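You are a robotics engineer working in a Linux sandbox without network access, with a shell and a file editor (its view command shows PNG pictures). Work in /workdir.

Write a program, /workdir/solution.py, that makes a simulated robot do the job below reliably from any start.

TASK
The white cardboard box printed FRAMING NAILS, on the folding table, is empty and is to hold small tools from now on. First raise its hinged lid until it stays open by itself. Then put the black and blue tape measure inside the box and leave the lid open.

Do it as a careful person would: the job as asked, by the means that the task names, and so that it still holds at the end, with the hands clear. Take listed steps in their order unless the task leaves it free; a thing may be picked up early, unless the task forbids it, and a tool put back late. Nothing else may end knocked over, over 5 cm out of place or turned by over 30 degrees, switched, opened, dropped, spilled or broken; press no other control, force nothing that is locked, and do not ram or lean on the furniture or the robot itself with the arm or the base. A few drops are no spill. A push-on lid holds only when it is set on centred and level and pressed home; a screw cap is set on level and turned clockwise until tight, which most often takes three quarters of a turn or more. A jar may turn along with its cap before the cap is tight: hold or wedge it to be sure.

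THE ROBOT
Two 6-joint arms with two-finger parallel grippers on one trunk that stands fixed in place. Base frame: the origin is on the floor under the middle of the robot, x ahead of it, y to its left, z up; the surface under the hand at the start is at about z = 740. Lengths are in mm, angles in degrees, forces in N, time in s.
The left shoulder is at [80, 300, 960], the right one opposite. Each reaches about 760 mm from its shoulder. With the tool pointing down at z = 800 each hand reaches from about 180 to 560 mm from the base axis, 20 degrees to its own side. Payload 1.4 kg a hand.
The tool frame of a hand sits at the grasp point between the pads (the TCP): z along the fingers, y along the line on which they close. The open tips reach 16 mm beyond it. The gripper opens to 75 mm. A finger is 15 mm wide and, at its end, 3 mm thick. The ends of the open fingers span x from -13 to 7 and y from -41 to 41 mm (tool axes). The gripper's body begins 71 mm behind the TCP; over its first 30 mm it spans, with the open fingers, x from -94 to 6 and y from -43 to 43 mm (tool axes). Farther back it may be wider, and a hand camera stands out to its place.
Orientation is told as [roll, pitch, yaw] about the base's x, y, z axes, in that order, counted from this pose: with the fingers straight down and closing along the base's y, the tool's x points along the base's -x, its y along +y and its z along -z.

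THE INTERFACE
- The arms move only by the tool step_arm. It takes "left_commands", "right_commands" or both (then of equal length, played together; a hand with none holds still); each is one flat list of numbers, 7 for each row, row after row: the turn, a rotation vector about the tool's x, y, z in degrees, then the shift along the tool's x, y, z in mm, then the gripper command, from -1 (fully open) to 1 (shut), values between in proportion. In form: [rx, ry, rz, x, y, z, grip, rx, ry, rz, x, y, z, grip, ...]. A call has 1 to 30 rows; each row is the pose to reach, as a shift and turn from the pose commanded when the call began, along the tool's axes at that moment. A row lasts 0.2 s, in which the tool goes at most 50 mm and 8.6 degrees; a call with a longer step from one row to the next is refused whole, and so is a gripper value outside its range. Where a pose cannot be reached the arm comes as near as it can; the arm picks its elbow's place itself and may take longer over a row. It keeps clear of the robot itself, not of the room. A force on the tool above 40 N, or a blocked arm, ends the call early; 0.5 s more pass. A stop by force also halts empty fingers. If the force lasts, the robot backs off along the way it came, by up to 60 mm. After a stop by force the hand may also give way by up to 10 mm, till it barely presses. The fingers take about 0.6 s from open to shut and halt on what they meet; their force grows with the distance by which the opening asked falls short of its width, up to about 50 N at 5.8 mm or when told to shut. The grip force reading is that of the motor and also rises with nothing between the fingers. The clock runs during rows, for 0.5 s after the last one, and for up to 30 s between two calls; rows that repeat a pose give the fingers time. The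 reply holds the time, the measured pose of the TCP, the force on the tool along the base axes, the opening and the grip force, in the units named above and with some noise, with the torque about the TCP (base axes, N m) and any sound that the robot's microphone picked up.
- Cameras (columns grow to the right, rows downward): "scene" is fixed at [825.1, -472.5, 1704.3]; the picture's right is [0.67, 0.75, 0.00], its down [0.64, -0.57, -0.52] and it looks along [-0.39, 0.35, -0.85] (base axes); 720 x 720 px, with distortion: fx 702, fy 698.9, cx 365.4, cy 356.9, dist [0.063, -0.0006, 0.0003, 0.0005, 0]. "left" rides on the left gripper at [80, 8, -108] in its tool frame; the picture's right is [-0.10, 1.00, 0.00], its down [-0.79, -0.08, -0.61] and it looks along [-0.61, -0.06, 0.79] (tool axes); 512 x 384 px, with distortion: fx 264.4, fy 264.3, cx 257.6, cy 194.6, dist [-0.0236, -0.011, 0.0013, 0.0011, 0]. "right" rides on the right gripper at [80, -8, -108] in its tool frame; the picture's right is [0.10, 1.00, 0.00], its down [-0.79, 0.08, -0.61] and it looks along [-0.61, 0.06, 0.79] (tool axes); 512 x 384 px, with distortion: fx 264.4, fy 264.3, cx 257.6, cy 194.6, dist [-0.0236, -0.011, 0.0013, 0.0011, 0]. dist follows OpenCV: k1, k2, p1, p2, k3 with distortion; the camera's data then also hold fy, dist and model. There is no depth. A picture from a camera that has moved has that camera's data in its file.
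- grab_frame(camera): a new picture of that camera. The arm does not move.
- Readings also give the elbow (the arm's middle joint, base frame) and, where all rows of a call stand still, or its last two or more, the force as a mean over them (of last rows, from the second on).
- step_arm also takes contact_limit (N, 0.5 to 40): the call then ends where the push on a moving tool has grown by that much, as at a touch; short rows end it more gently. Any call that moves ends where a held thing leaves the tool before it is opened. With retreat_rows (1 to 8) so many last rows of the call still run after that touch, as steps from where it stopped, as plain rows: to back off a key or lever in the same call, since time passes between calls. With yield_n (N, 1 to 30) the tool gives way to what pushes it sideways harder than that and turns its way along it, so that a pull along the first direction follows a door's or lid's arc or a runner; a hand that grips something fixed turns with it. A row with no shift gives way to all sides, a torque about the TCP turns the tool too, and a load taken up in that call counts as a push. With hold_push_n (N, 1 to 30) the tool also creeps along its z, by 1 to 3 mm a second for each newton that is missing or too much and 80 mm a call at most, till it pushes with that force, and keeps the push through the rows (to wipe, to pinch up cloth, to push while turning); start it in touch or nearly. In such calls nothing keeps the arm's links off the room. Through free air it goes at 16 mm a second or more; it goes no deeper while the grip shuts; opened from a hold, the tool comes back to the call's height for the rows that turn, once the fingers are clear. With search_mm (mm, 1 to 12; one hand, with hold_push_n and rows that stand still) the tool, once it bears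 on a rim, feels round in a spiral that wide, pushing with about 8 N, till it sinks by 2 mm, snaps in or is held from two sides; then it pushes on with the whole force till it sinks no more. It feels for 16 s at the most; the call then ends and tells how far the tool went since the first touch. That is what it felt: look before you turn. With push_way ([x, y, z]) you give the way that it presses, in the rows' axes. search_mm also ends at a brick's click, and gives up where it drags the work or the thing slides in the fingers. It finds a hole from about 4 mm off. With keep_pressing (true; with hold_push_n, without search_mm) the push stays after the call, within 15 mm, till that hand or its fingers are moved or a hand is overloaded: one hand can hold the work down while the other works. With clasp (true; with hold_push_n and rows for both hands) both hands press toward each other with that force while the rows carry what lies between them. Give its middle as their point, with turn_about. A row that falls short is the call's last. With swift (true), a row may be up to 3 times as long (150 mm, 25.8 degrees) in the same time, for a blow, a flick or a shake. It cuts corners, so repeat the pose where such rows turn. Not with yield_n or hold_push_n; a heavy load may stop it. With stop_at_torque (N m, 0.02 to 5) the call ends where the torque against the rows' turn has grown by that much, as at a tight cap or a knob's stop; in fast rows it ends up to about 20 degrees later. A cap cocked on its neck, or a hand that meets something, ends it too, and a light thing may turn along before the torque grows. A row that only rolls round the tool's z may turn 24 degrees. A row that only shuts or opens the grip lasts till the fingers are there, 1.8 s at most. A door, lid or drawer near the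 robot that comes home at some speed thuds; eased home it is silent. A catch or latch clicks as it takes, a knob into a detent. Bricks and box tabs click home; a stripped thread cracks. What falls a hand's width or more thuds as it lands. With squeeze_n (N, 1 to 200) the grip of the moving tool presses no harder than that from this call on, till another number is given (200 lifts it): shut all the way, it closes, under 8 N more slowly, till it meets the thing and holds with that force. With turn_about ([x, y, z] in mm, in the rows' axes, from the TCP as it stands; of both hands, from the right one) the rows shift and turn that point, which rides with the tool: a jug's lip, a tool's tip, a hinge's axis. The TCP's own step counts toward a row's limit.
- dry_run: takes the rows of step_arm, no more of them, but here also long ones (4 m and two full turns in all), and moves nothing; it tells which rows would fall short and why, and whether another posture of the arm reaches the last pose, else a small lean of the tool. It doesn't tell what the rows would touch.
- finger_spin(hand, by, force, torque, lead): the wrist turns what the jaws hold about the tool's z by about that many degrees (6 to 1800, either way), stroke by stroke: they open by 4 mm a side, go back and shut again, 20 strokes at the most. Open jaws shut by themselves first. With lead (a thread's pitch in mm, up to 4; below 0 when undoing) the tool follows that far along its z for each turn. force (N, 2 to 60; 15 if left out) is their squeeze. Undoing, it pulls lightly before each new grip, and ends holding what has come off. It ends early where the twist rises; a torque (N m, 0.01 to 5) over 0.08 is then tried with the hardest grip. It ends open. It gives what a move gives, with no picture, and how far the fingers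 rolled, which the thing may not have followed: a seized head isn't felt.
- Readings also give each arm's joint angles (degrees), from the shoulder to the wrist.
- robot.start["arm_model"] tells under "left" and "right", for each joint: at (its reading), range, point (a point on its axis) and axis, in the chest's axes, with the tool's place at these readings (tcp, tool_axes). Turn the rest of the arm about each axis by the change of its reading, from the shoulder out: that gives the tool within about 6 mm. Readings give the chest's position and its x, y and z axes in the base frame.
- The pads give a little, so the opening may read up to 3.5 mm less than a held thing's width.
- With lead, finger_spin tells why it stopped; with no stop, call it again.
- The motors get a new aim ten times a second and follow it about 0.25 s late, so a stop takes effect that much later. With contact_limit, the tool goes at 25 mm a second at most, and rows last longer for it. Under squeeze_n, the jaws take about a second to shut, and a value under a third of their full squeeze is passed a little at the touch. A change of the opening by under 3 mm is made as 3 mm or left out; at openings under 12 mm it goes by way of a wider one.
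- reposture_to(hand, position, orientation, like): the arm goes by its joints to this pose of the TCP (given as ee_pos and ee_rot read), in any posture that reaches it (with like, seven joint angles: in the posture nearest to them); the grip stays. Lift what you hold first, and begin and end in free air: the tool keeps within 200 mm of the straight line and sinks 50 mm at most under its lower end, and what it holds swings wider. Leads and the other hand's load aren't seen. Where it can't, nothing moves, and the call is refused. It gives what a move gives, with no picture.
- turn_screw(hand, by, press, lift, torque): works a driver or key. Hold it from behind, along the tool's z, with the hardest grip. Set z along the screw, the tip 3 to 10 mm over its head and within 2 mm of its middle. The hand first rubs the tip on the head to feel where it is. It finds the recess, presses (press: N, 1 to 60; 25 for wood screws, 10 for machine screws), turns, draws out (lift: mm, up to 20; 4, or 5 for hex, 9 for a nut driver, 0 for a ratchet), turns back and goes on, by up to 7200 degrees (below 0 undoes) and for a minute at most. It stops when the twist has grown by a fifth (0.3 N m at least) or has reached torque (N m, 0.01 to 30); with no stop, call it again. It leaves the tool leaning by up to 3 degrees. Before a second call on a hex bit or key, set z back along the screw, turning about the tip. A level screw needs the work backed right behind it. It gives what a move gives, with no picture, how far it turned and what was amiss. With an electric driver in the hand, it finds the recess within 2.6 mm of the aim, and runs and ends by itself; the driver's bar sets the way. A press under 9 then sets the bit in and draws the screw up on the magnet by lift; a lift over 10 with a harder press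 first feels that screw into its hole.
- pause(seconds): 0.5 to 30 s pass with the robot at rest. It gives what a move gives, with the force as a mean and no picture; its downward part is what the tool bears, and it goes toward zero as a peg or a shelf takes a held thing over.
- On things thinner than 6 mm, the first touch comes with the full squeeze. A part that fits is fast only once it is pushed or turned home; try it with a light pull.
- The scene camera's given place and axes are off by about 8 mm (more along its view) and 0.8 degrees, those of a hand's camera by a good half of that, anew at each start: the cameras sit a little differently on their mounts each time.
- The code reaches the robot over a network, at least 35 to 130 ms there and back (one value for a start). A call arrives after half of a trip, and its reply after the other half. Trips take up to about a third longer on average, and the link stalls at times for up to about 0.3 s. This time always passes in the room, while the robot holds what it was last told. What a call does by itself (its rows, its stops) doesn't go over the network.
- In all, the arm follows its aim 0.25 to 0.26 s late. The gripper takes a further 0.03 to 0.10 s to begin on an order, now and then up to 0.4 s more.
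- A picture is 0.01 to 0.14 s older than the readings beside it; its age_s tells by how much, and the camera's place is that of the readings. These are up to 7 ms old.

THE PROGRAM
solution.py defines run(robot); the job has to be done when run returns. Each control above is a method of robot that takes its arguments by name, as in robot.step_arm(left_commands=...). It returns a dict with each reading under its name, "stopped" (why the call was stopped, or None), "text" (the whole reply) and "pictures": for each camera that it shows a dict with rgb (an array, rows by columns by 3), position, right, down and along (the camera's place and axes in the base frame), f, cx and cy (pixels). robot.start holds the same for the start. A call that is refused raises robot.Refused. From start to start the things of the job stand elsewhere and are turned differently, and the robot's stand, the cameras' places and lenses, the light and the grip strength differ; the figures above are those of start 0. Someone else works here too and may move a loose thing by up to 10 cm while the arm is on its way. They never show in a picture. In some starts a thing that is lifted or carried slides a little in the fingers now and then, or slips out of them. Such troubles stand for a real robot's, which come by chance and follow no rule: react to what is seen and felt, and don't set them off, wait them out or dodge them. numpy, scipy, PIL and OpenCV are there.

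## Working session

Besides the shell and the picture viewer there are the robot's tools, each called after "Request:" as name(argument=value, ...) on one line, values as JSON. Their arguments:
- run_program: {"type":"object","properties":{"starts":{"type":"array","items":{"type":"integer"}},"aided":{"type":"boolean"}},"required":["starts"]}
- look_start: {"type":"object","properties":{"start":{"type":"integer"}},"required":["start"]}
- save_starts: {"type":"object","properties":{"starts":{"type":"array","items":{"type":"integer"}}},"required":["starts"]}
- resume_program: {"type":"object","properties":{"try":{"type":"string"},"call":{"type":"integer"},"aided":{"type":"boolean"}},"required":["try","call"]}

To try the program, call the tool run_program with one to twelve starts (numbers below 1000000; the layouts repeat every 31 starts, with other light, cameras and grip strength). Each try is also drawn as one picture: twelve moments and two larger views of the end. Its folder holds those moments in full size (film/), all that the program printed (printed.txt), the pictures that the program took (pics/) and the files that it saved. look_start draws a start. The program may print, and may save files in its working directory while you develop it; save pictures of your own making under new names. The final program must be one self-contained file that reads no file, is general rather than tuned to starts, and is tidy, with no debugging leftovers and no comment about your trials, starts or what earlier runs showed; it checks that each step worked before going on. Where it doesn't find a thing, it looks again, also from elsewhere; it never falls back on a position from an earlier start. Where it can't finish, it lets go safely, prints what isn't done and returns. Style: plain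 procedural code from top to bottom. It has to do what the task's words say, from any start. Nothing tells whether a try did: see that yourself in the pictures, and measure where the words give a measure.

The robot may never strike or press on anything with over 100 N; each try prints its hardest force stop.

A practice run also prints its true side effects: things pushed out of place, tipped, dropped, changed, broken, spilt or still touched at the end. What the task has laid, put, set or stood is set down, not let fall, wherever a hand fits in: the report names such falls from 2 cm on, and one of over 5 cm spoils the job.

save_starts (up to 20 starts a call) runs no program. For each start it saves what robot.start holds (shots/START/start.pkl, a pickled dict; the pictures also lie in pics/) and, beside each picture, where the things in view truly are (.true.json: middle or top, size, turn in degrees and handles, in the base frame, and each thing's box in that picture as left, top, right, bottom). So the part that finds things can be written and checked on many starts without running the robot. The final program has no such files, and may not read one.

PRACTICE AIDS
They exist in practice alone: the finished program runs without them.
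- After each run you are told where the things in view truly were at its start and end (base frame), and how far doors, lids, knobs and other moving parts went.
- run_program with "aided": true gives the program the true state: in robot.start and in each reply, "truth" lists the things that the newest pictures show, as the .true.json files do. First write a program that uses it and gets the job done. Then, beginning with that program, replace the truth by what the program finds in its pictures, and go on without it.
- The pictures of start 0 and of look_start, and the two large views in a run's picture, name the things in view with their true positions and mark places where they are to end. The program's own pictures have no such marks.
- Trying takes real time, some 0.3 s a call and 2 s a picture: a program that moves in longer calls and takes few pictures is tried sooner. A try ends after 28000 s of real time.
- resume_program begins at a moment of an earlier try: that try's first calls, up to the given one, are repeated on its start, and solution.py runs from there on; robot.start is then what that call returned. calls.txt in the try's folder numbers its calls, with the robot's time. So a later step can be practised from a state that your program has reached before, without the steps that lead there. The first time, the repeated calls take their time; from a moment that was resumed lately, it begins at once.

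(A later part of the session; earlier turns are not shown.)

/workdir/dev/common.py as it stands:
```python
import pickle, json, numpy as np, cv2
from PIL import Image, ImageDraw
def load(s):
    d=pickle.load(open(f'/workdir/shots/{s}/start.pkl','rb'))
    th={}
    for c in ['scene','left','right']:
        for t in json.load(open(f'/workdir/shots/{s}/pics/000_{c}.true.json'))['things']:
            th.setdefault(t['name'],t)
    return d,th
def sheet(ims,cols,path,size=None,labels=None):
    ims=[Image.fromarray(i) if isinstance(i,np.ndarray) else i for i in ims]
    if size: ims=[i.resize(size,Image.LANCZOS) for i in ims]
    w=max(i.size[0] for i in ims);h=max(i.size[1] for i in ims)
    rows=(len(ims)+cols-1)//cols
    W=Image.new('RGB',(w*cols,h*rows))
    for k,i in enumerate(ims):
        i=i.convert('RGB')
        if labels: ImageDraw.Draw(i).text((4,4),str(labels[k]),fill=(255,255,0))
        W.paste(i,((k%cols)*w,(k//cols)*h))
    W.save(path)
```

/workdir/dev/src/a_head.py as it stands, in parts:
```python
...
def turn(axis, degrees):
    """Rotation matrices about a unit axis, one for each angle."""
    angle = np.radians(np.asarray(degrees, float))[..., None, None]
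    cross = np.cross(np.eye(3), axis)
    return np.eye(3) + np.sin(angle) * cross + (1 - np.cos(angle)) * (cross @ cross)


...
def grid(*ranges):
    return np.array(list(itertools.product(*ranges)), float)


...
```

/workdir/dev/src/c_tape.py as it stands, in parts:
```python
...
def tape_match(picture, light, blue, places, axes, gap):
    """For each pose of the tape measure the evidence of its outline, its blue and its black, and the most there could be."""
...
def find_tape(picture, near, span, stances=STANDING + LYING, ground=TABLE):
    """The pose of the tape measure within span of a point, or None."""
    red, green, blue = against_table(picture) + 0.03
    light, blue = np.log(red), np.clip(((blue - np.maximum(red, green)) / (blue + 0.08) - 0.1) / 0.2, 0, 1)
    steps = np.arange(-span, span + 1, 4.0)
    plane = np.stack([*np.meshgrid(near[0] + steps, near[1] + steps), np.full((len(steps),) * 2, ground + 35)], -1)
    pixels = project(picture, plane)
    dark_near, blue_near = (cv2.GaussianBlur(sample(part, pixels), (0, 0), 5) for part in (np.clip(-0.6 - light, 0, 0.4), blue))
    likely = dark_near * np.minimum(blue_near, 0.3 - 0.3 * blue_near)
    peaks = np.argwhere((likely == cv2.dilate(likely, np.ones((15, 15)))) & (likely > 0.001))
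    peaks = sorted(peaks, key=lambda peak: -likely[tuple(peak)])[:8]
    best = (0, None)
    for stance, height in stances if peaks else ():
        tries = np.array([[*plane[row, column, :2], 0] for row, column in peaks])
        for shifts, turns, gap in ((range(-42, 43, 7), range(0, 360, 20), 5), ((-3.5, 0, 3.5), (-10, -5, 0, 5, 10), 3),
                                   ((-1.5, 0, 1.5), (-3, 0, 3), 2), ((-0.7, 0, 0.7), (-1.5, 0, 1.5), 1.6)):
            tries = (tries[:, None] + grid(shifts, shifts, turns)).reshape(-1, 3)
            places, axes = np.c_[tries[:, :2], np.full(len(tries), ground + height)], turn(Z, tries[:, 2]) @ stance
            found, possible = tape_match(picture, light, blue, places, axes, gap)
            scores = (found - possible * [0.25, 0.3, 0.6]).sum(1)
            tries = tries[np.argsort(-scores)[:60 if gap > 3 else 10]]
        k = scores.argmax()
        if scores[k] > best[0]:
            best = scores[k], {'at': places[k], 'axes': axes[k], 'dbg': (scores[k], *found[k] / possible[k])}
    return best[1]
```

View /workdir/dev/z.png

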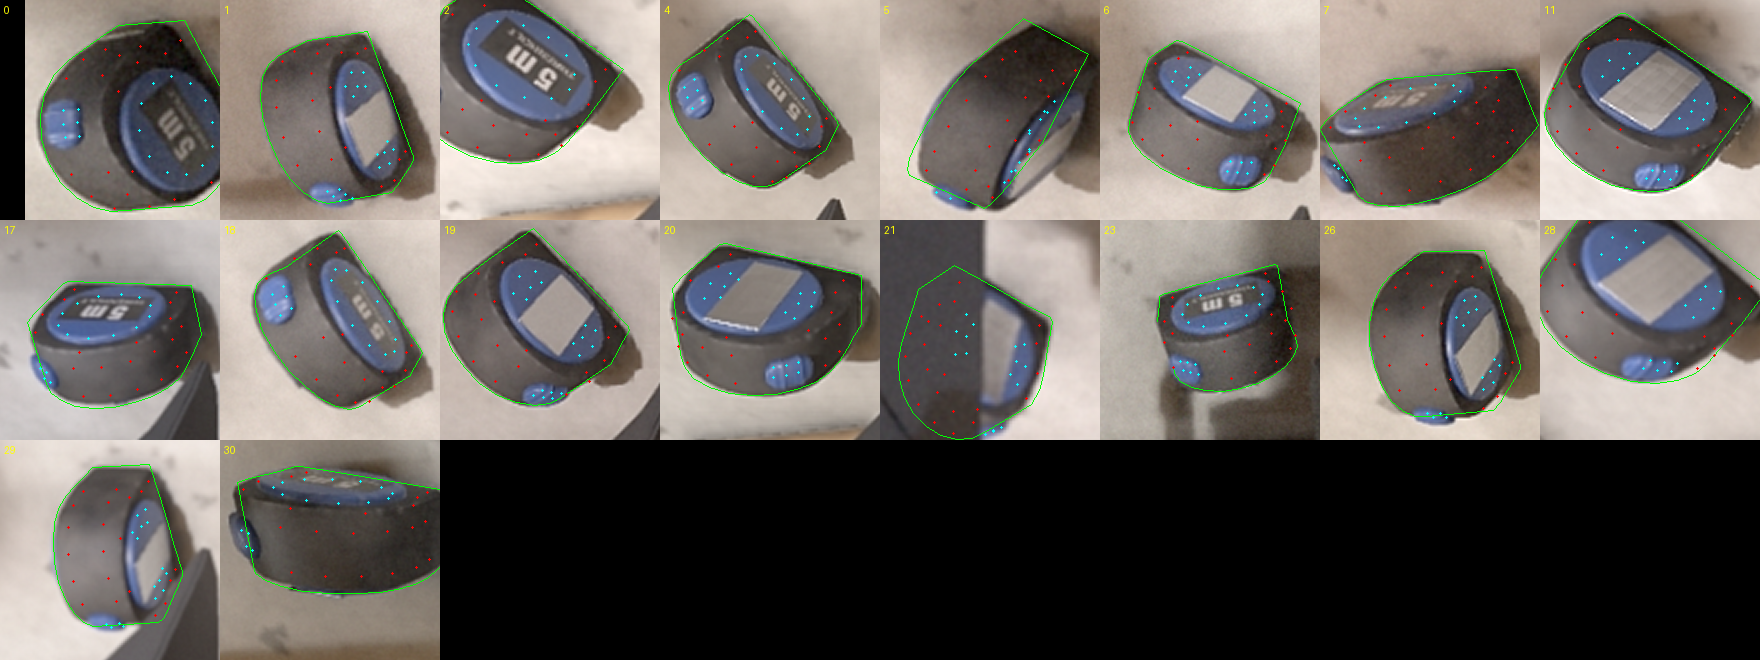

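```bash
cd /workdir/dev; python - <<'E'
p='src/c_tape.py'; s=open(p).read()
a=s.index("    best = (0, None)")
s=s[:a]+'''    best = (0.55, None)
    give = 1.0 if picture['position'][2] < ground + 350 else 0.0
    for stance, height in stances if peaks else ():
        tries = np.array([[*plane[row, column, :2], 0, 0] for row, column in peaks])
        for shifts, turns, nearer, gap in (
                (range(-42, 43, 7), range(0, 360, 20), [0], 5), ((-3.5, 0, 3.5), (-10, -5, 0, 5, 10), (-7, 0, 7), 3),
                ((-1.5, 0, 1.5), (-3, 0, 3), (-4, 0, 4), 2), ((-0.7, 0, 0.7), (-1.5, 0, 1.5), (-2, 0, 2), 1.6)):
            tries = (tries[:, None] + grid(shifts, shifts, turns, np.unique(give * np.array(nearer)))).reshape(-1, 4)
            places, axes = np.c_[tries[:, :2], np.full(len(tries), ground + height)], turn(Z, tries[:, 2]) @ stance
            sight = picture['position'] - places
            places += sight * tries[:, 3:] / np.linalg.norm(sight, axis=1, keepdims=True)
            found, possible = tape_match(picture, light, blue, places, axes, gap)
            scores = (found - possible * [0.25, 0.3, 0.6]).sum(1) - 8 * np.maximum(0.03 - found[:, 1], 0)
            scores -= (tries[:, 3] / 60) ** 2
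            tries = tries[np.argsort(-scores)[:60 if gap > 3 else 10]]
        k = scores.argmax()
        if scores[k] > best[0]:
            best = scores[k], {'at': places[k], 'axes': axes[k], 'dbg': (scores[k], *found[k] / possible[k])}
    return best[1]
'''
open(p,'w').write(s)
E
python z.py; python t4.py left | cut -c1-60;  python t4.py scene | sort -t'[' -k3 | head -5
cat > z.py <<'E'
from harness import *
ims=[];lab=[]
for s in (1,3,12,16,21,29):
    o=pickle.load(open(f'/workdir/runs/009_start{s}/parked.pkl','rb'))
    for c in ('scene','left','right'): ims.append(o['pictures'][c]['rgb']); lab.append(f'{s} {c}')
sheet(ims,6,'z.png',size=(310,280),labels=lab)
E
python z.py
```

```text
23 scene [ 854. -152.  774.] [0.61 0.7  0.19 0.82]
27 scene [318. 470. 774.] [0.55 0.6  0.1  0.98]
0 left 0.6s [13.  6. -5.] 6 [1.77 0.96 0.74 0.94]
1 left 0.5s [6. 8. 9.] 6 [0.99 0.77 0.65 0.78]
2 left 0.5s [-20.  -7.   4.] 6 [1.75 0.97 0.79 0.88]
4 left 0.5s [-2. -5.  3.] 0 [1.4  0.91 0.72 0.92]
5 left 0.6s [ 7. -0.  2.] -8 [0.88 0.62 0.73 0.97]
6 left 0.6s [ 5. -1. -1.] 6 [1.32 0.82 0.93 0.78]
7 left 0.5s [ 7. -2. 10.] 4 [1.16 0.89 0.31 1.  ]
11 left 0.5s [-1. -0.  2.] -2 [1.76 0.89 0.94 0.94]
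17 left 0.5s [ 6. -1.  0.] -2 [1.32 0.78 0.84 0.95]
18 left 0.5s [-1.  8.  5.] 3 [1.35 0.98 0.66 0.86]
19 left 0.5s [-3. -6.  1.] -4 [1.8  0.99 0.95 0.94]
20 left 0.5s [-5. -1. -0.] 0 [1.78 0.95 0.98 0.91]
21 left 0.5s [ 28. -16.  -1.] 3 [0.74 0.44 0.48 0.99]
23 left 0.6s [-1.  9.  3.] 0 [1.28 0.89 0.82 0.96]
26 left 0.5s [ 7. 10.  5.] 10 [1.19 0.89 0.61 0.84]
28 left 0.5s [-14.   3.  -5.] -2 [1.79 0.89 1.   0.81]
29 left 0.5s [ 4.  4. -1.] 8 [0.86 0.71 0.54 0.84]
30 left 0.5s [-8. 13.  4.] 1 [1.04 0.73 0.52 0.99]
3 scene 0.5s [-14.   0.   1.] -2 [0.61 0.34 0.58 0.89]
19 scene 0.4s [  4. -15.   1.] 6 [0.65 0.47 0.81 0.88]
23 scene 0.9s [ 2. 20.  1.] -3 [0.67 0.45 0.87 0.99]
25 scene 0.4s [ 2. -9.  1.] 0 [0.8  0.74 0.52 0.98]
26 scene 0.2s [3. 6. 1.] -2 [0.85 0.67 0.87 0.87]
```

View /workdir/dev/z.png

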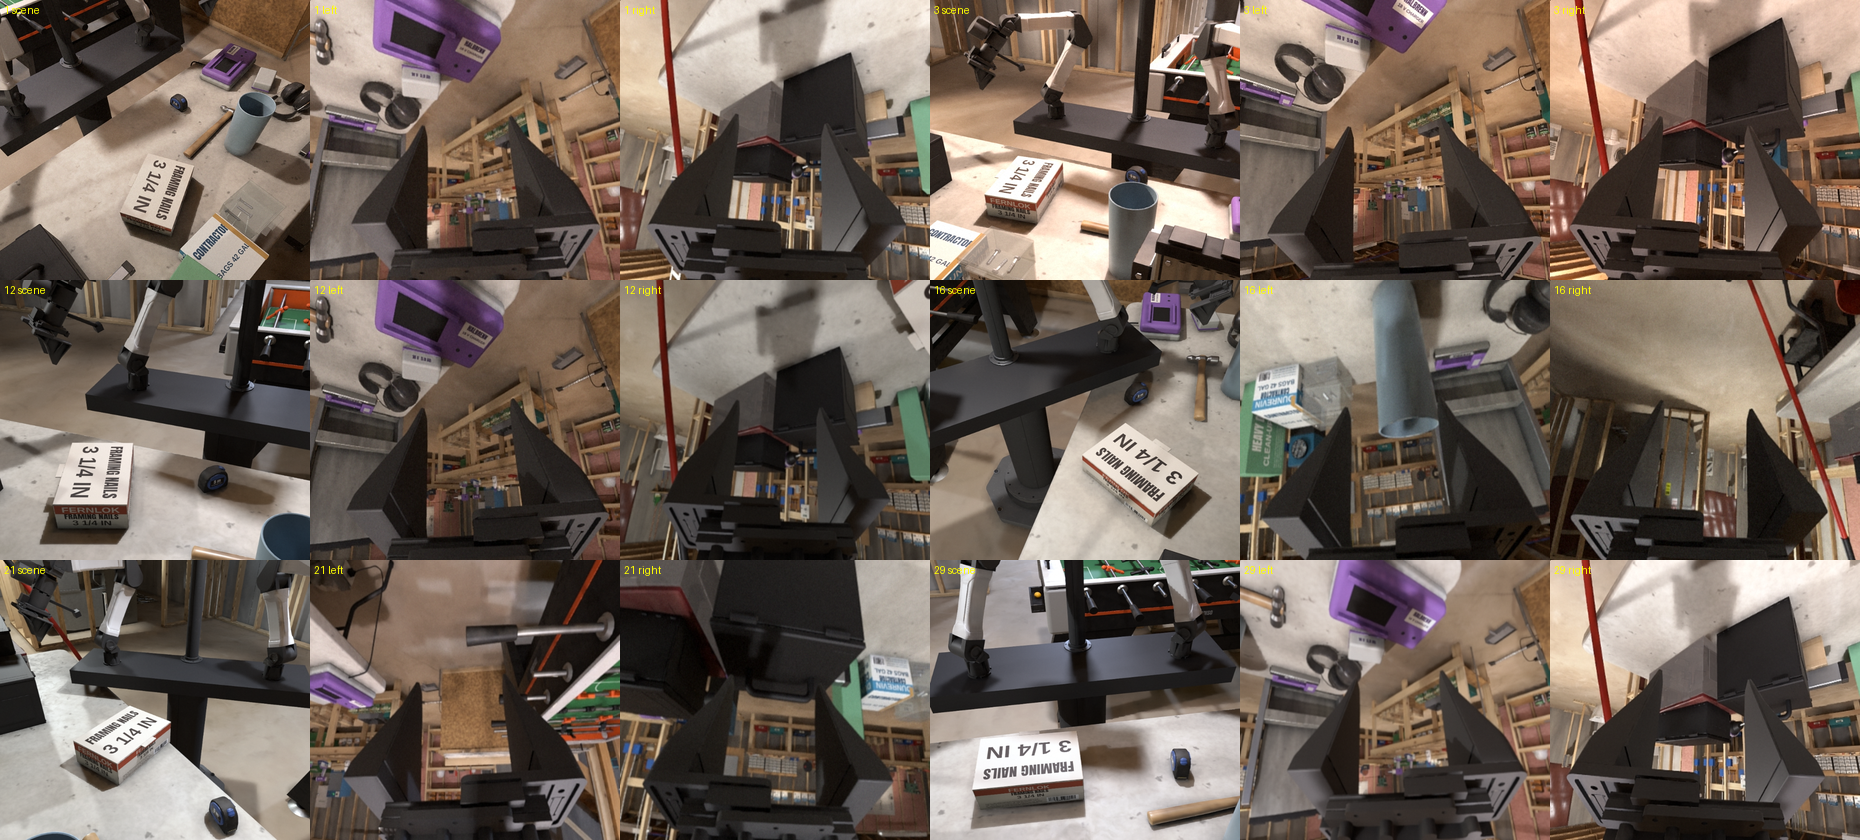

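```bash
cd /workdir/dev && wc -l src/* *.py && cat src/a_head.py src/b_vis.py
```

```text
   72 src/a_head.py
  171 src/b_vis.py
   81 src/b_zbox.py
   94 src/c_tape.py
  255 src/d_plan.py
   97 src/e_move.py
   20 common.py
   20 dbg.py
   23 e1.py
   19 e2.py
   12 e3.py
   54 e4.py
   13 e5.py
   34 e6.py
   58 e7.py
   41 feas.py
   33 harness.py
   34 kin.py
   56 lib0.py
   65 mktpl.py
   21 summ.py
   20 t1.py
    9 t2.py
   11 t3.py
   28 t4.py
    6 z.py
 1347 total
"""Open the FRAMING NAILS box by the tab of its lid and set the tape measure down inside it.

Lengths are in mm and angles in degrees. A pose is a position and a matrix whose columns are its axes.
"""
import base64
import itertools
import zlib

import cv2
import numpy as np
from scipy.ndimage import map_coordinates
from scipy.optimize import least_squares, minimize
from scipy.spatial.transform import Rotation

X, Y, Z = np.eye(3)
HANDS = ('right', 'left')
TABLE = 740.0

# The box. Its frame sits in the middle of the hinge: x along it, y toward the tab, z up.
BOX_HALF_LENGTH, BOX_DEPTH, BOX_HEIGHT, BOX_FLOOR = 117.5, 161.0, 85.0, 3.0
TAB_HALF_WIDTH, TAB_END = 25.0, 175.0
LID_THICKNESS = 2.0
LID_AIM, LID_OPEN_ENOUGH, LID_STOP = 120.0, 104.0, 125.0
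# The lettering on the lid, one bit for each square millimetre.
LETTERING_BITS = (
    'eNrtWDtuHSEUHYQUurCBSGwkCttKYc0Quci2RnLhMluYyIVbpNdgiXADA5e/Yvs5UlKYxm/OGy6Hc7/Py/K+/r/1aYEB'
    'WwkcPbZRMAN2C87/IeCXTZi8g9NgwFzCxAPAHt4PIGJ3wMIhMmAqYvwOqA7fBWyPGHtwNBzMA5ZYEXAynEcDppNBAJE5'
    'INMNOHKQ+KVwDLENMeYoYvkiiyVoZry5p6Crp/iZNli0wxolvyRsrzARr44aROx8EA3Gz02yeIujINJljKEg+WpRJdNd'
    'gySPkfpqyWPN1TbEjjF0ZljtYly1i1kiXbsYCbYujgRZ6+KTzOl2Ux2I8WZ7X79g7c+4Flmb4a1yXq9gr4gbCKY7NUkC'
    'i+kV5Gb5Oiro1mWioL5WQTl67NytRrGkurLK+BQW+g0KDgQljAQFzEhPsFk0y9lrcJi/TbCPNz7BnhNTjxgxkxdnabBO'
    'sO21WVxfqGdfx2BdlnIM8nuwfQyKx/O8ppOIS8psVQiKp4jJI9XIYM9GDtymGhkOtNvJgcLCkAs9RFRpO7KCRCeVhCkK'
    'esDFrCoKZhdv+zq4WBg5xCB1mSDLwsGPvQp+lXYcZbPDHRMXT7pQW+k+YDMbY5DAJAbl0Ek6l/UksFB/7gLDnBo0mIt2'
    'j9qgTnZVvZUmu32SNNUBCcoqZDLBKt5yq6OFPcl7+KTeFM3b+J9kGPKuywxV1ykY47En+IrUnqWxnNRBMXExVyNBto8E'
    'WddJ2nHL5fezqkm2dh5ML7atLn6sywytXFwiJJ4nmpLCToJNSfFPNnaZoiBNh4QvTNeLg3o3JUkUzlxrJmiyAkXBPbuI'
    'd9NMOIT3CspRwXAI0ZNOYv7QSd64Nj1piW+ZZmatzoxppQbMTzM342Slh1Cmk5b4YoLTaYbNp5n9Wk3hJ96YHhWZkyBT'
    'pQAjQWF4vhEq6H+H5PjFQi3ge2mJ93CJ2GO+Jf9mkrqXMg8eNsXnr2Ee9Pe2sp8HrTTMdPOgYZbYliCx1OaEQILWd0bZ'
    'dZLVt2eh+lIkFe/kFUrsrCuSfOe5GZPURZmmB0WCNlr2VJZMcE2WIeLxwGR5O0r/E7fRstReCDzw4jAWKXSF2hsj0Bdq'
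    'dw4gbQx6npvqXOxLghiSRC0f8+9s9v6/hn+1fgO4OVaR')
LETTERING = np.unpackbits(np.frombuffer(zlib.decompress(base64.b64decode(LETTERING_BITS)), np.uint8))
LETTERING = cv2.GaussianBlur(LETTERING[:235 * 161].reshape(235, 161).T.astype(np.float32), (0, 0), 0.9)


def turn(axis, degrees):
    """Rotation matrices about a unit axis, one for each angle."""
    angle = np.radians(np.asarray(degrees, float))[..., None, None]
    cross = np.cross(np.eye(3), axis)
    return np.eye(3) + np.sin(angle) * cross + (1 - np.cos(angle)) * (cross @ cross)


def inverse(axes):
    return np.swapaxes(axes, -1, -2)


def angle_between(a, b):
    return np.degrees(np.arccos(np.clip(((a * b).sum((-1, -2)) - 1) / 2, -1, 1)))


def grid(*ranges):
    return np.array(list(itertools.product(*ranges)), float)


def box_axes(box):
    return turn(Z, box['yaw'])


def lid_axes(box):
    return turn(Z, box['yaw']) @ turn(X, box['lid'])


def box_middle(box):
    return box['at'] + box_axes(box) @ [0, BOX_DEPTH / 2, 0]


# ---------------------------------------------------------------- pictures

def camera_axes(picture):
    return np.array([picture['right'], picture['down'], picture['along']], float).T


def seen_from(picture, origin, axes):
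    """The picture with its camera's pose told in another frame."""
    return dict(picture, position=(picture['position'] - origin) @ axes,
                **{name: np.asarray(picture[name]) @ axes for name in ('right', 'down', 'along')})


def project(picture, points):
    """Pixels of base-frame points; points behind the camera land far outside the picture."""
    local = (points - picture['position']) @ camera_axes(picture)
    depth = np.maximum(local[..., 2], 1e-3)
    x, y = local[..., 0] / depth, local[..., 1] / depth
    k1, k2, p1, p2, k3 = picture.get('dist', np.zeros(5))
    r2 = np.minimum(x * x + y * y, 2.0)
    gain = 1 + r2 * (k1 + r2 * (k2 + r2 * k3))
    u = (x * gain + np.clip(2 * p1 * x * y + p2 * (r2 + 2 * x * x), -1, 1)) * picture['f']
    v = (y * gain + np.clip(2 * p2 * x * y + p1 * (r2 + 2 * y * y), -1, 1)) * picture.get('fy', picture['f'])
    return np.clip(np.stack([u + picture['cx'], v + picture['cy']], -1), -9000, 9000)


def point_at_height(picture, pixels, height):
    """Where the lines of sight through the pixels meet a level plane."""
    lens = np.array([[picture['f'], 0, picture['cx']], [0, picture.get('fy', picture['f']), picture['cy']], [0, 0, 1]])
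    flat = cv2.undistortPoints(np.reshape(pixels, (-1, 1, 2)).astype(float), lens,
                               np.asarray(picture.get('dist', np.zeros(5)), float))[:, 0]
    rays = np.c_[flat, np.ones(len(flat))] @ camera_axes(picture).T
    reach = (height - picture['position'][2]) / np.minimum(rays[:, 2:], -1e-3)
    return (picture['position'] + rays * reach).reshape(np.shape(pixels)[:-1] + (3,))


def in_picture(picture, pixels, margin=0):
    rows, columns = picture['rgb'].shape[:2]
    return ((pixels >= margin) & (pixels <= [columns - 1 - margin, rows - 1 - margin])).all(-1)


def sample(image, pixels):
    return map_coordinates(image, [pixels[..., 1], pixels[..., 0]], order=1, mode='constant')


def ink_on_plane(picture, origin, axes, xs, ys):
    """The picture laid flat on a plane, as how much darker each spot is than the paper round it."""
    x, y = np.meshgrid(xs, ys)
    pixels = project(picture, origin + x[..., None] * axes[:, 0] + y[..., None] * axes[:, 1]).astype(np.float32)
    flat = cv2.remap(picture['rgb'][..., 0].astype(np.float32), pixels, None, cv2.INTER_LINEAR)
    size = 2 * int(7 / (xs[1] - xs[0])) + 1
    paper = cv2.morphologyEx(flat, cv2.MORPH_CLOSE, cv2.getStructuringElement(cv2.MORPH_ELLIPSE, (size, size)))
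    return (paper - flat) / (paper + 8)


def correlate(image, pattern):
    """Normalised correlation at every shift, which blank parts of the image cannot win."""
    pattern = pattern - pattern.mean()
    flat = np.full_like(pattern, 1 / pattern.size)
    spread = cv2.matchTemplate(image * image, flat, cv2.TM_CCORR) - cv2.matchTemplate(image, flat, cv2.TM_CCORR) ** 2
    return cv2.matchTemplate(image, pattern, cv2.TM_CCORR) / (pattern.size * pattern.std() * np.sqrt(spread + 0.002))


# ---------------------------------------------------------------- the hands' cameras

# The outline of an open finger as its hand's camera sees it, in the tool frame.
FINGER_OUTLINE = np.array([[-27, 38, -14], [-17.7, 38, 0], [-11.5, 38, 9], [-4, 38, 14.5], [6, 38, 16], [6, 40.6, 16],
                           [6, 42.9, 5], [6, 44.3, -5], [6, 48.8, -19]])
MOUNT_ERRORS = grid(*[np.arange(-14, 15)] * 3)


def finger_match(picture):
    """For each possible error of the camera's place on the hand, how well the open fingers' outline fits."""
    light = cv2.GaussianBlur(np.log(picture['rgb'][..., 0].astype(np.float32) + 8), (0, 0), 1.2)
    total = 0
    for side in (1, -1):
        corners = project(picture, FINGER_OUTLINE * [1, side, 1] + MOUNT_ERRORS[:, None])
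        edges = np.diff(corners, axis=1)
        outward = 1.5 * side * edges[..., ::-1] * [1, -1] / np.linalg.norm(edges, axis=-1, keepdims=True)
        for share in (0.25, 0.75):
            spots = corners[:, :-1] + share * edges
            contrast = sample(light, spots + outward) - sample(light, spots - outward)
            total += np.minimum(np.maximum(contrast, -0.5 * contrast), 0.5).mean(1) / 4
    return total


# ---------------------------------------------------------------- the lid's lettering

def search_lettering(picture, near, span, yaws):
    """The shut box whose lid matches the picture best within span of a point."""
    small = cv2.resize(LETTERING[:160, :234], None, fx=0.5, fy=0.5, interpolation=cv2.INTER_AREA)
    steps = np.arange(-span - 120, span + 121, 2.0)
    ink = ink_on_plane(picture, [near[0], near[1], TABLE + BOX_HEIGHT + LID_THICKNESS], np.eye(3), steps, steps)
    ink = cv2.GaussianBlur(ink, (0, 0), 1.0)
    best = (-1, None)
    for yaw in yaws:
        warp = cv2.getRotationMatrix2D((58.5, 40.0), -yaw, 1) + [[0, 0, 1.5], [0, 0, 20]]
        pattern = cv2.GaussianBlur(cv2.warpAffine(small, warp, (121, 121)), (0, 0), 1.0)
        _, score, _, (column, row) = cv2.minMaxLoc(correlate(ink, pattern))
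        if score > best[0]:
            middle = np.array([near[0] + steps[column + 60], near[1] + steps[row + 60], TABLE + BOX_HEIGHT])
            best = (score, {'at': middle - turn(Z, yaw) @ [0, BOX_DEPTH / 2, 0], 'yaw': float(yaw), 'lid': 0.0})
    return best[1]


def lettering_marks():
    """Spots of the lettering (column, row) that have edges both ways, so that they can be found again."""
    strength = cv2.cornerMinEigenVal(LETTERING, 19)
    marks = [(c, r) for c in range(27, 210, 10) for r in (28, 40, 53, 92, 108, 124)]
    return np.array([m for m in marks if strength[m[1], m[0]] > 0.12 * strength.max()])


MARKS = lettering_marks()
MARK_POINTS = np.c_[MARKS + 0.5 - [BOX_HALF_LENGTH, 0], np.full(len(MARKS), LID_THICKNESS)]


def match_marks(picture, origin, axes, span, half):
    """The marks that are found within span of where the lid's pose puts them, and their pixels."""
    pad = span + half
    xs, ys = np.arange(-pad, 235 + pad) + 0.5 - BOX_HALF_LENGTH, np.arange(-pad, 161 + pad) + 0.5
    ink = ink_on_plane(picture, origin + axes[:, 2] * LID_THICKNESS, axes, xs, ys)
    found, seen = [], []
    for point, (column, row) in zip(MARK_POINTS, MARKS):
        window = ink[row:row + 2 * pad + 1, column:column + 2 * pad + 1]
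        patch = LETTERING[row - half:row + half + 1, column - half:column + half + 1]
        scores = correlate(window, patch)
        _, score, _, (u, v) = cv2.minMaxLoc(scores)
        if score > 0.6 and 0 < u < 2 * span and 0 < v < 2 * span:
            peak = [(a - c) / (2 * (a + c - 2 * score) - 1e-6)
                    for a, c in (scores[v, [u - 1, u + 1]], scores[[v - 1, v + 1], u])]
            found.append(point)
            seen.append(point + [u - span + peak[0], v - span + peak[1], 0])
    return np.reshape(found, (-1, 3)), project(picture, origin + np.reshape(seen, (-1, 3)) @ axes.T)


def fit_lettering(picture, origin, axes, span):
    """The pose of the lid as this camera sees it, from a rough one, and how many marks agree with it."""
    start_origin, start_axes, eye = origin, axes, np.asarray(picture['position'])

    def moved(change):
        swing = Rotation.from_rotvec(change[:3], degrees=True).as_matrix()
        return eye + swing @ (start_origin - eye) + change[3:], swing @ start_axes

    def misses(change):
        at, turned = moved(change)
        return project(picture, at + points @ turned.T) - pixels

    change = np.zeros(6)
    for reach, half in ((span, 20), (15, 16), (7, 12), (4, 12)):
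        points, pixels = match_marks(picture, origin, axes, reach, half)
        if len(points) >= 5 and reach > 10:
            seen = point_at_height(seen_from(picture, origin, axes), pixels, LID_THICKNESS)[:, :2].astype(np.float32)
            agree = cv2.estimateAffine2D(points[:, :2].astype(np.float32), seen, ransacReprojThreshold=3.0)[1][:, 0] > 0
            points, pixels = points[agree], pixels[agree]
        if len(points) < 5:
            return 0, origin, axes
        change = least_squares(lambda c: np.r_[misses(c).ravel(), c[:3] / 8, c[3:] / 60], change, loss='soft_l1').x
        origin, axes = moved(change)
    return int((np.linalg.norm(misses(change), axis=1) < 1.2).sum()), origin, axes


def read_lid_from_hand(picture, box):
    """Like fit_lettering, for a hand's camera, whose aim is known only within some degrees."""
    eye, best = np.asarray(picture['position']), (0, None, None)
    for lean in ([0, 0, 0], [4, 0, 0], [-4, 0, 0], [0, 4, 0], [0, -4, 0]):
        swing = Rotation.from_rotvec(lean, degrees=True).as_matrix()
        fit = fit_lettering(picture, eye + swing @ (box['at'] - eye), swing @ lid_axes(box), 40)
        best = max(best, fit, key=lambda f: f[0])
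        if best[0] >= 35:
            break
    return best
```

```bash
cd /workdir/dev && cat src/b_zbox.py src/c_tape.py
```

```text
# ---------------------------------------------------------------- finding the box

def edge_field(image):
    """For each pixel a complex number: its size tells how surely an edge runs there, half its angle across it."""
    light = cv2.GaussianBlur(np.log(image.astype(np.float32) + 12), (0, 0), 0.7)
    dx, dy = cv2.Sobel(light, -1, 1, 0), cv2.Sobel(light, -1, 0, 1)
    real, imaginary, energy = (cv2.GaussianBlur(part.sum(-1), (0, 0), 1.2)
                               for part in (dx * dx - dy * dy, 2 * dx * dy, dx * dx + dy * dy))
    return (real + 1j * imaginary) / (energy + 3 * np.median(energy) + 1e-6)


def hidden(points, eye, blocks):
    """Whether one of the blocks lies between the eye and each point."""
    result = False
    for middle, axes, half, rounding in blocks:
        start, sight = (points - middle) @ axes, (eye - points) @ axes
        length = np.linalg.norm(sight, axis=-1)
        faces = np.array([(side * (half + rounding) - start) / (sight + 1e-9) for side in (1, -1)])
        result = result | (np.maximum(faces.min(0).max(-1), 6 / length) < np.minimum(faces.max(0).min(-1), 1))
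    return result


def dashes(*corners):
    """Short pieces, each a pair of ends, along the line through the corners."""
    runs = [np.linspace(a, b, int(np.linalg.norm(np.subtract(b, a)) / 8) + 1) for a, b in zip(corners, corners[1:])]
    return np.concatenate([np.stack([run[:-1], run[1:]], 1) for run in runs])


def ring(grow, z):
    x, near, far = BOX_HALF_LENGTH + grow, -grow, BOX_DEPTH + grow
    return [(-x, near, z), (-x, far, z), (x, far, z), (x, near, z), (-x, near, z)]


TRAY_EDGES = np.concatenate([dashes(*ring(-1, 0.5)), dashes(*ring(-3.5, BOX_FLOOR - BOX_HEIGHT)),
                             dashes(*ring(0.5, -BOX_HEIGHT))]
                            + [dashes(*ends) for ends in zip(ring(-1, 0)[:4], ring(-1, -BOX_HEIGHT))])
LID_EDGES = np.concatenate([dashes(*ring(0.2, 1)[:4]),
                            dashes((-TAB_HALF_WIDTH, TAB_END + 0.2, 1), (TAB_HALF_WIDTH, TAB_END + 0.2, 1))])


def edge_match(picture, field, box, in_front):
    """How well each piece of the tray's and the lid's edges shows in the picture; 0 where it is hidden."""
    ends = box['at'] + np.concatenate([TRAY_EDGES @ box_axes(box).T, LID_EDGES @ lid_axes(box).T])
    pixels = project(picture, ends)
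    along = (pixels[:, 1] - pixels[:, 0]) @ [1, 1j]
    match = -(sample(field, pixels.mean(1)) * np.conj(along) ** 2).real / (np.abs(along) ** 2 + 1)
    unseen = hidden(ends.mean(1), picture['position'], wall_blocks(box) + lid_blocks(box) + in_front)
    return np.where(unseen | ~in_picture(picture, pixels.mean(1), 2), 0, match - 0.3)


def find_open_box(picture, before, span, in_front):
    """The box whose rim and raised lid fit the picture's edges best within span of where it was, or None."""
    steps = np.arange(-span - 150, span + 151, 2.0)
    plane = box_middle(before) + np.stack([*np.meshgrid(steps, steps), np.zeros((len(steps),) * 2)], -1)
    flat = edge_field(cv2.remap(picture['rgb'], project(picture, plane).astype(np.float32), None, cv2.INTER_LINEAR,
                                borderMode=cv2.BORDER_REPLICATE))
    flat = np.dstack([flat.real, flat.imag]).astype(np.float32)
    guesses = []
    for yaw in before['yaw'] + np.arange(-70, 71, 2.0):
        rim = np.zeros((151, 151, 2), np.float32)
        corners = ((np.array(ring(-1, 0)) - [0, BOX_DEPTH / 2, 0]) @ turn(Z, yaw).T)[:, :2] / 2 + 75
        for a, b in zip(corners, corners[1:]):
            across = -np.exp(2j * np.angle((b - a) @ [1, 1j]))
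            cv2.line(rim, a.round().astype(int).tolist(), b.round().astype(int).tolist(), (across.real, across.imag))
        _, score, _, (column, row) = cv2.minMaxLoc(cv2.matchTemplate(flat, rim, cv2.TM_CCORR))
        guesses.append((score / np.count_nonzero(rim.any(-1)), *plane[row + 75, column + 75, :2], yaw))
    field = edge_field(picture['rgb'])

    def box_at(values):
        middle = np.array([values[0], values[1], before['at'][2]])
        return {'at': middle - turn(Z, values[2]) @ [0, BOX_DEPTH / 2, 0], 'yaw': values[2], 'lid': values[3]}

    def misfit(values):
        return -edge_match(picture, field, box_at(values), in_front).sum()

    start = min(([*guess[1:], lid] for guess in sorted(guesses)[-4:] for lid in np.arange(8, 130, 2.0)), key=misfit)
    simplex = start + np.vstack([np.zeros(4), np.diag([2, 2, 1, 1.5])])
    best = minimize(misfit, start, method='Nelder-Mead', options={'initial_simplex': simplex, 'xatol': 0.2, 'fatol': 1})
    match = edge_match(picture, field, box_at(best.x), in_front)
    return dict(box_at(best.x), dbg=(match[:len(TRAY_EDGES)].sum(), match[len(TRAY_EDGES):].sum()))

# ---------------------------------------------------------------- finding the tape measure

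# The tape measure's frame sits in its middle: x toward the button's end, y through it, z up from its flat foot.
TAPE_HALF = np.array([35.0, 15.0, 34.0])
STANDING, LYING = [(np.eye(3), TAPE_HALF[2])], [(turn(X, side), TAPE_HALF[1]) for side in (90, -90)]


def round_about_y(radius, degrees, y=0.0):
    return turn(-Y, degrees) @ [radius, y, 0]


CASE_PROFILE = np.vstack([round_about_y(34.5, np.arange(0, 181, 15)),
                          [[-34.5, 0, -11], [-34.5, 0, -22], [-34.5, 0, -32], [-33, 0, -34], [-16, 0, -34], [0, 0, -34],
                           [16, 0, -34], [33, 0, -34], [34.5, 0, -32], [34.5, 0, -22], [34.5, 0, -11], [34.5, 0, 0]]])
CASE_NORMALS = np.cross(Y, np.gradient(CASE_PROFILE, axis=0))


def tape_spots():
    """Spots on the tape measure, the ways they face, the areas they stand for and whether they are blue."""
    spots = [(round_about_y(36, 52 + a, y), round_about_y(1, 52 + 3 * a), 70, True) for a in (-8, 0, 8) for y in (-3, 3)]
    spots += [(round_about_y(21, a, -15), -Y, 100, True) for a in range(0, 360, 30)]
    spots += [(round_about_y(r, a, 15), Y, 90, True) for r in (16, 22) for a in (-30, 0, 30, 150, 180, 210)]
    for side in (1, -1):
        spots += [(round_about_y(34.5, a, 8 * side), round_about_y(1, a), 170, False) for a in (-20, 0, 20, *range(85, 210, 20))]
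        spots += [(round_about_y(31, a, 14 * side), side * Y, 100, False) for a in (0, 30, 90, 135, 180, 210, 330)]
        spots += [(round_about_y(38, a, 14 * side), side * Y, 300, False) for a in (225, 315)]
    return [np.array(column) for column in zip(*spots)]


SPOTS, SPOT_NORMALS, SPOT_AREAS, SPOT_BLUE = tape_spots()


def against_table(picture):
    """The picture's red, green and blue as shares of those of the lit table."""
    rgb = cv2.GaussianBlur(picture['rgb'].astype(np.float32), (0, 0), 0.7)
    spots = project(picture, grid(range(150, 800, 10), range(-500, 500, 10), [TABLE]))
    colours = rgb[tuple(spots[in_picture(picture, spots)].astype(int).T[::-1])]
    colours = colours if len(colours) > 100 else rgb.reshape(-1, 3)
    return np.moveaxis(rgb / colours[colours[:, 1] >= np.percentile(colours[:, 1], 70)].mean(0), -1, 0)


def tape_match(picture, light, blue, places, axes, gap):
    """For each pose of the tape measure the evidence of its outline, its blue and its black, and the most there could be."""
    view = np.einsum('ni,nij->nj', picture['position'] - places, axes)
    distance = np.linalg.norm(view, axis=1, keepdims=True)
    pixel = distance / picture['f']
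    near_side = np.where(view[:, 1:2] > 0, 1, -1)
    outline = CASE_PROFILE - (near_side * np.sign(view @ CASE_NORMALS.T) * 14.7)[..., None] * Y
    corners = project(picture, places[:, None] + outline @ inverse(axes))
    edges = np.diff(corners, axis=1)
    lengths = np.linalg.norm(edges, axis=-1) + 1e-6
    outward = edges[..., ::-1] * [1, -1] * (near_side * gap / pixel / lengths)[..., None]
    middles = corners[:, :-1] + edges / 2
    contrast = np.clip(sample(light, middles + outward) - sample(light, middles - outward), 0, 0.5) / 0.5
    spots = project(picture, places[:, None] + SPOTS @ inverse(axes))
    areas = np.maximum(view @ SPOT_NORMALS.T / distance, 0) * SPOT_AREAS
    blueness = sample(blue, spots)
    blackness = np.clip(-0.45 - sample(light, spots), 0, 0.4) / 0.4 * (1 - blueness)
    weights = [lengths * pixel / 230, areas * SPOT_BLUE / 1000, areas * ~SPOT_BLUE / 2500]
    seen = [contrast * in_picture(picture, middles, 6), blueness, blackness]
    return (np.stack([(w * s).sum(1) for w, s in zip(weights, seen)], 1), np.stack([w.sum(1) for w in weights], 1))


def find_tape(picture, near, span, stances=STANDING + LYING, ground=TABLE):
    """The pose of the tape measure within span of a point, or None."""
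    red, green, blue = against_table(picture) + 0.03
    light, blue = np.log(red), np.clip(((blue - np.maximum(red, green)) / (blue + 0.08) - 0.1) / 0.2, 0, 1)
    steps = np.arange(-span, span + 1, 4.0)
    plane = np.stack([*np.meshgrid(near[0] + steps, near[1] + steps), np.full((len(steps),) * 2, ground + 35)], -1)
    pixels = project(picture, plane)
    dark_near, blue_near = (cv2.GaussianBlur(sample(part, pixels), (0, 0), 5) for part in (np.clip(-0.6 - light, 0, 0.4), blue))
    likely = dark_near * np.minimum(blue_near, 0.3 - 0.3 * blue_near)
    peaks = np.argwhere((likely == cv2.dilate(likely, np.ones((15, 15)))) & (likely > 0.001))
    peaks = sorted(peaks, key=lambda peak: -likely[tuple(peak)])[:8]
    best = (0.55, None)
    give = 1.0 if picture['position'][2] < ground + 350 else 0.0
    for stance, height in stances if peaks else ():
        tries = np.array([[*plane[row, column, :2], 0, 0] for row, column in peaks])
        for shifts, turns, nearer, gap in (
                (range(-42, 43, 7), range(0, 360, 20), [0], 5), ((-3.5, 0, 3.5), (-10, -5, 0, 5, 10), (-7, 0, 7), 3),
                ((-1.5, 0, 1.5), (-3, 0, 3), (-4, 0, 4), 2), ((-0.7, 0, 0.7), (-1.5, 0, 1.5), (-2, 0, 2), 1.6)):
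            tries = (tries[:, None] + grid(shifts, shifts, turns, np.unique(give * np.array(nearer)))).reshape(-1, 4)
            places, axes = np.c_[tries[:, :2], np.full(len(tries), ground + height)], turn(Z, tries[:, 2]) @ stance
            sight = picture['position'] - places
            places += sight * tries[:, 3:] / np.linalg.norm(sight, axis=1, keepdims=True)
            found, possible = tape_match(picture, light, blue, places, axes, gap)
            scores = (found - possible * [0.25, 0.3, 0.6]).sum(1) - 8 * np.maximum(0.03 - found[:, 1], 0)
            scores -= (tries[:, 3] / 60) ** 2
            tries = tries[np.argsort(-scores)[:60 if gap > 3 else 10]]
        k = scores.argmax()
        if scores[k] > best[0]:
            best = scores[k], {'at': places[k], 'axes': axes[k], 'dbg': (scores[k], *found[k] / possible[k])}
    return best[1]
```

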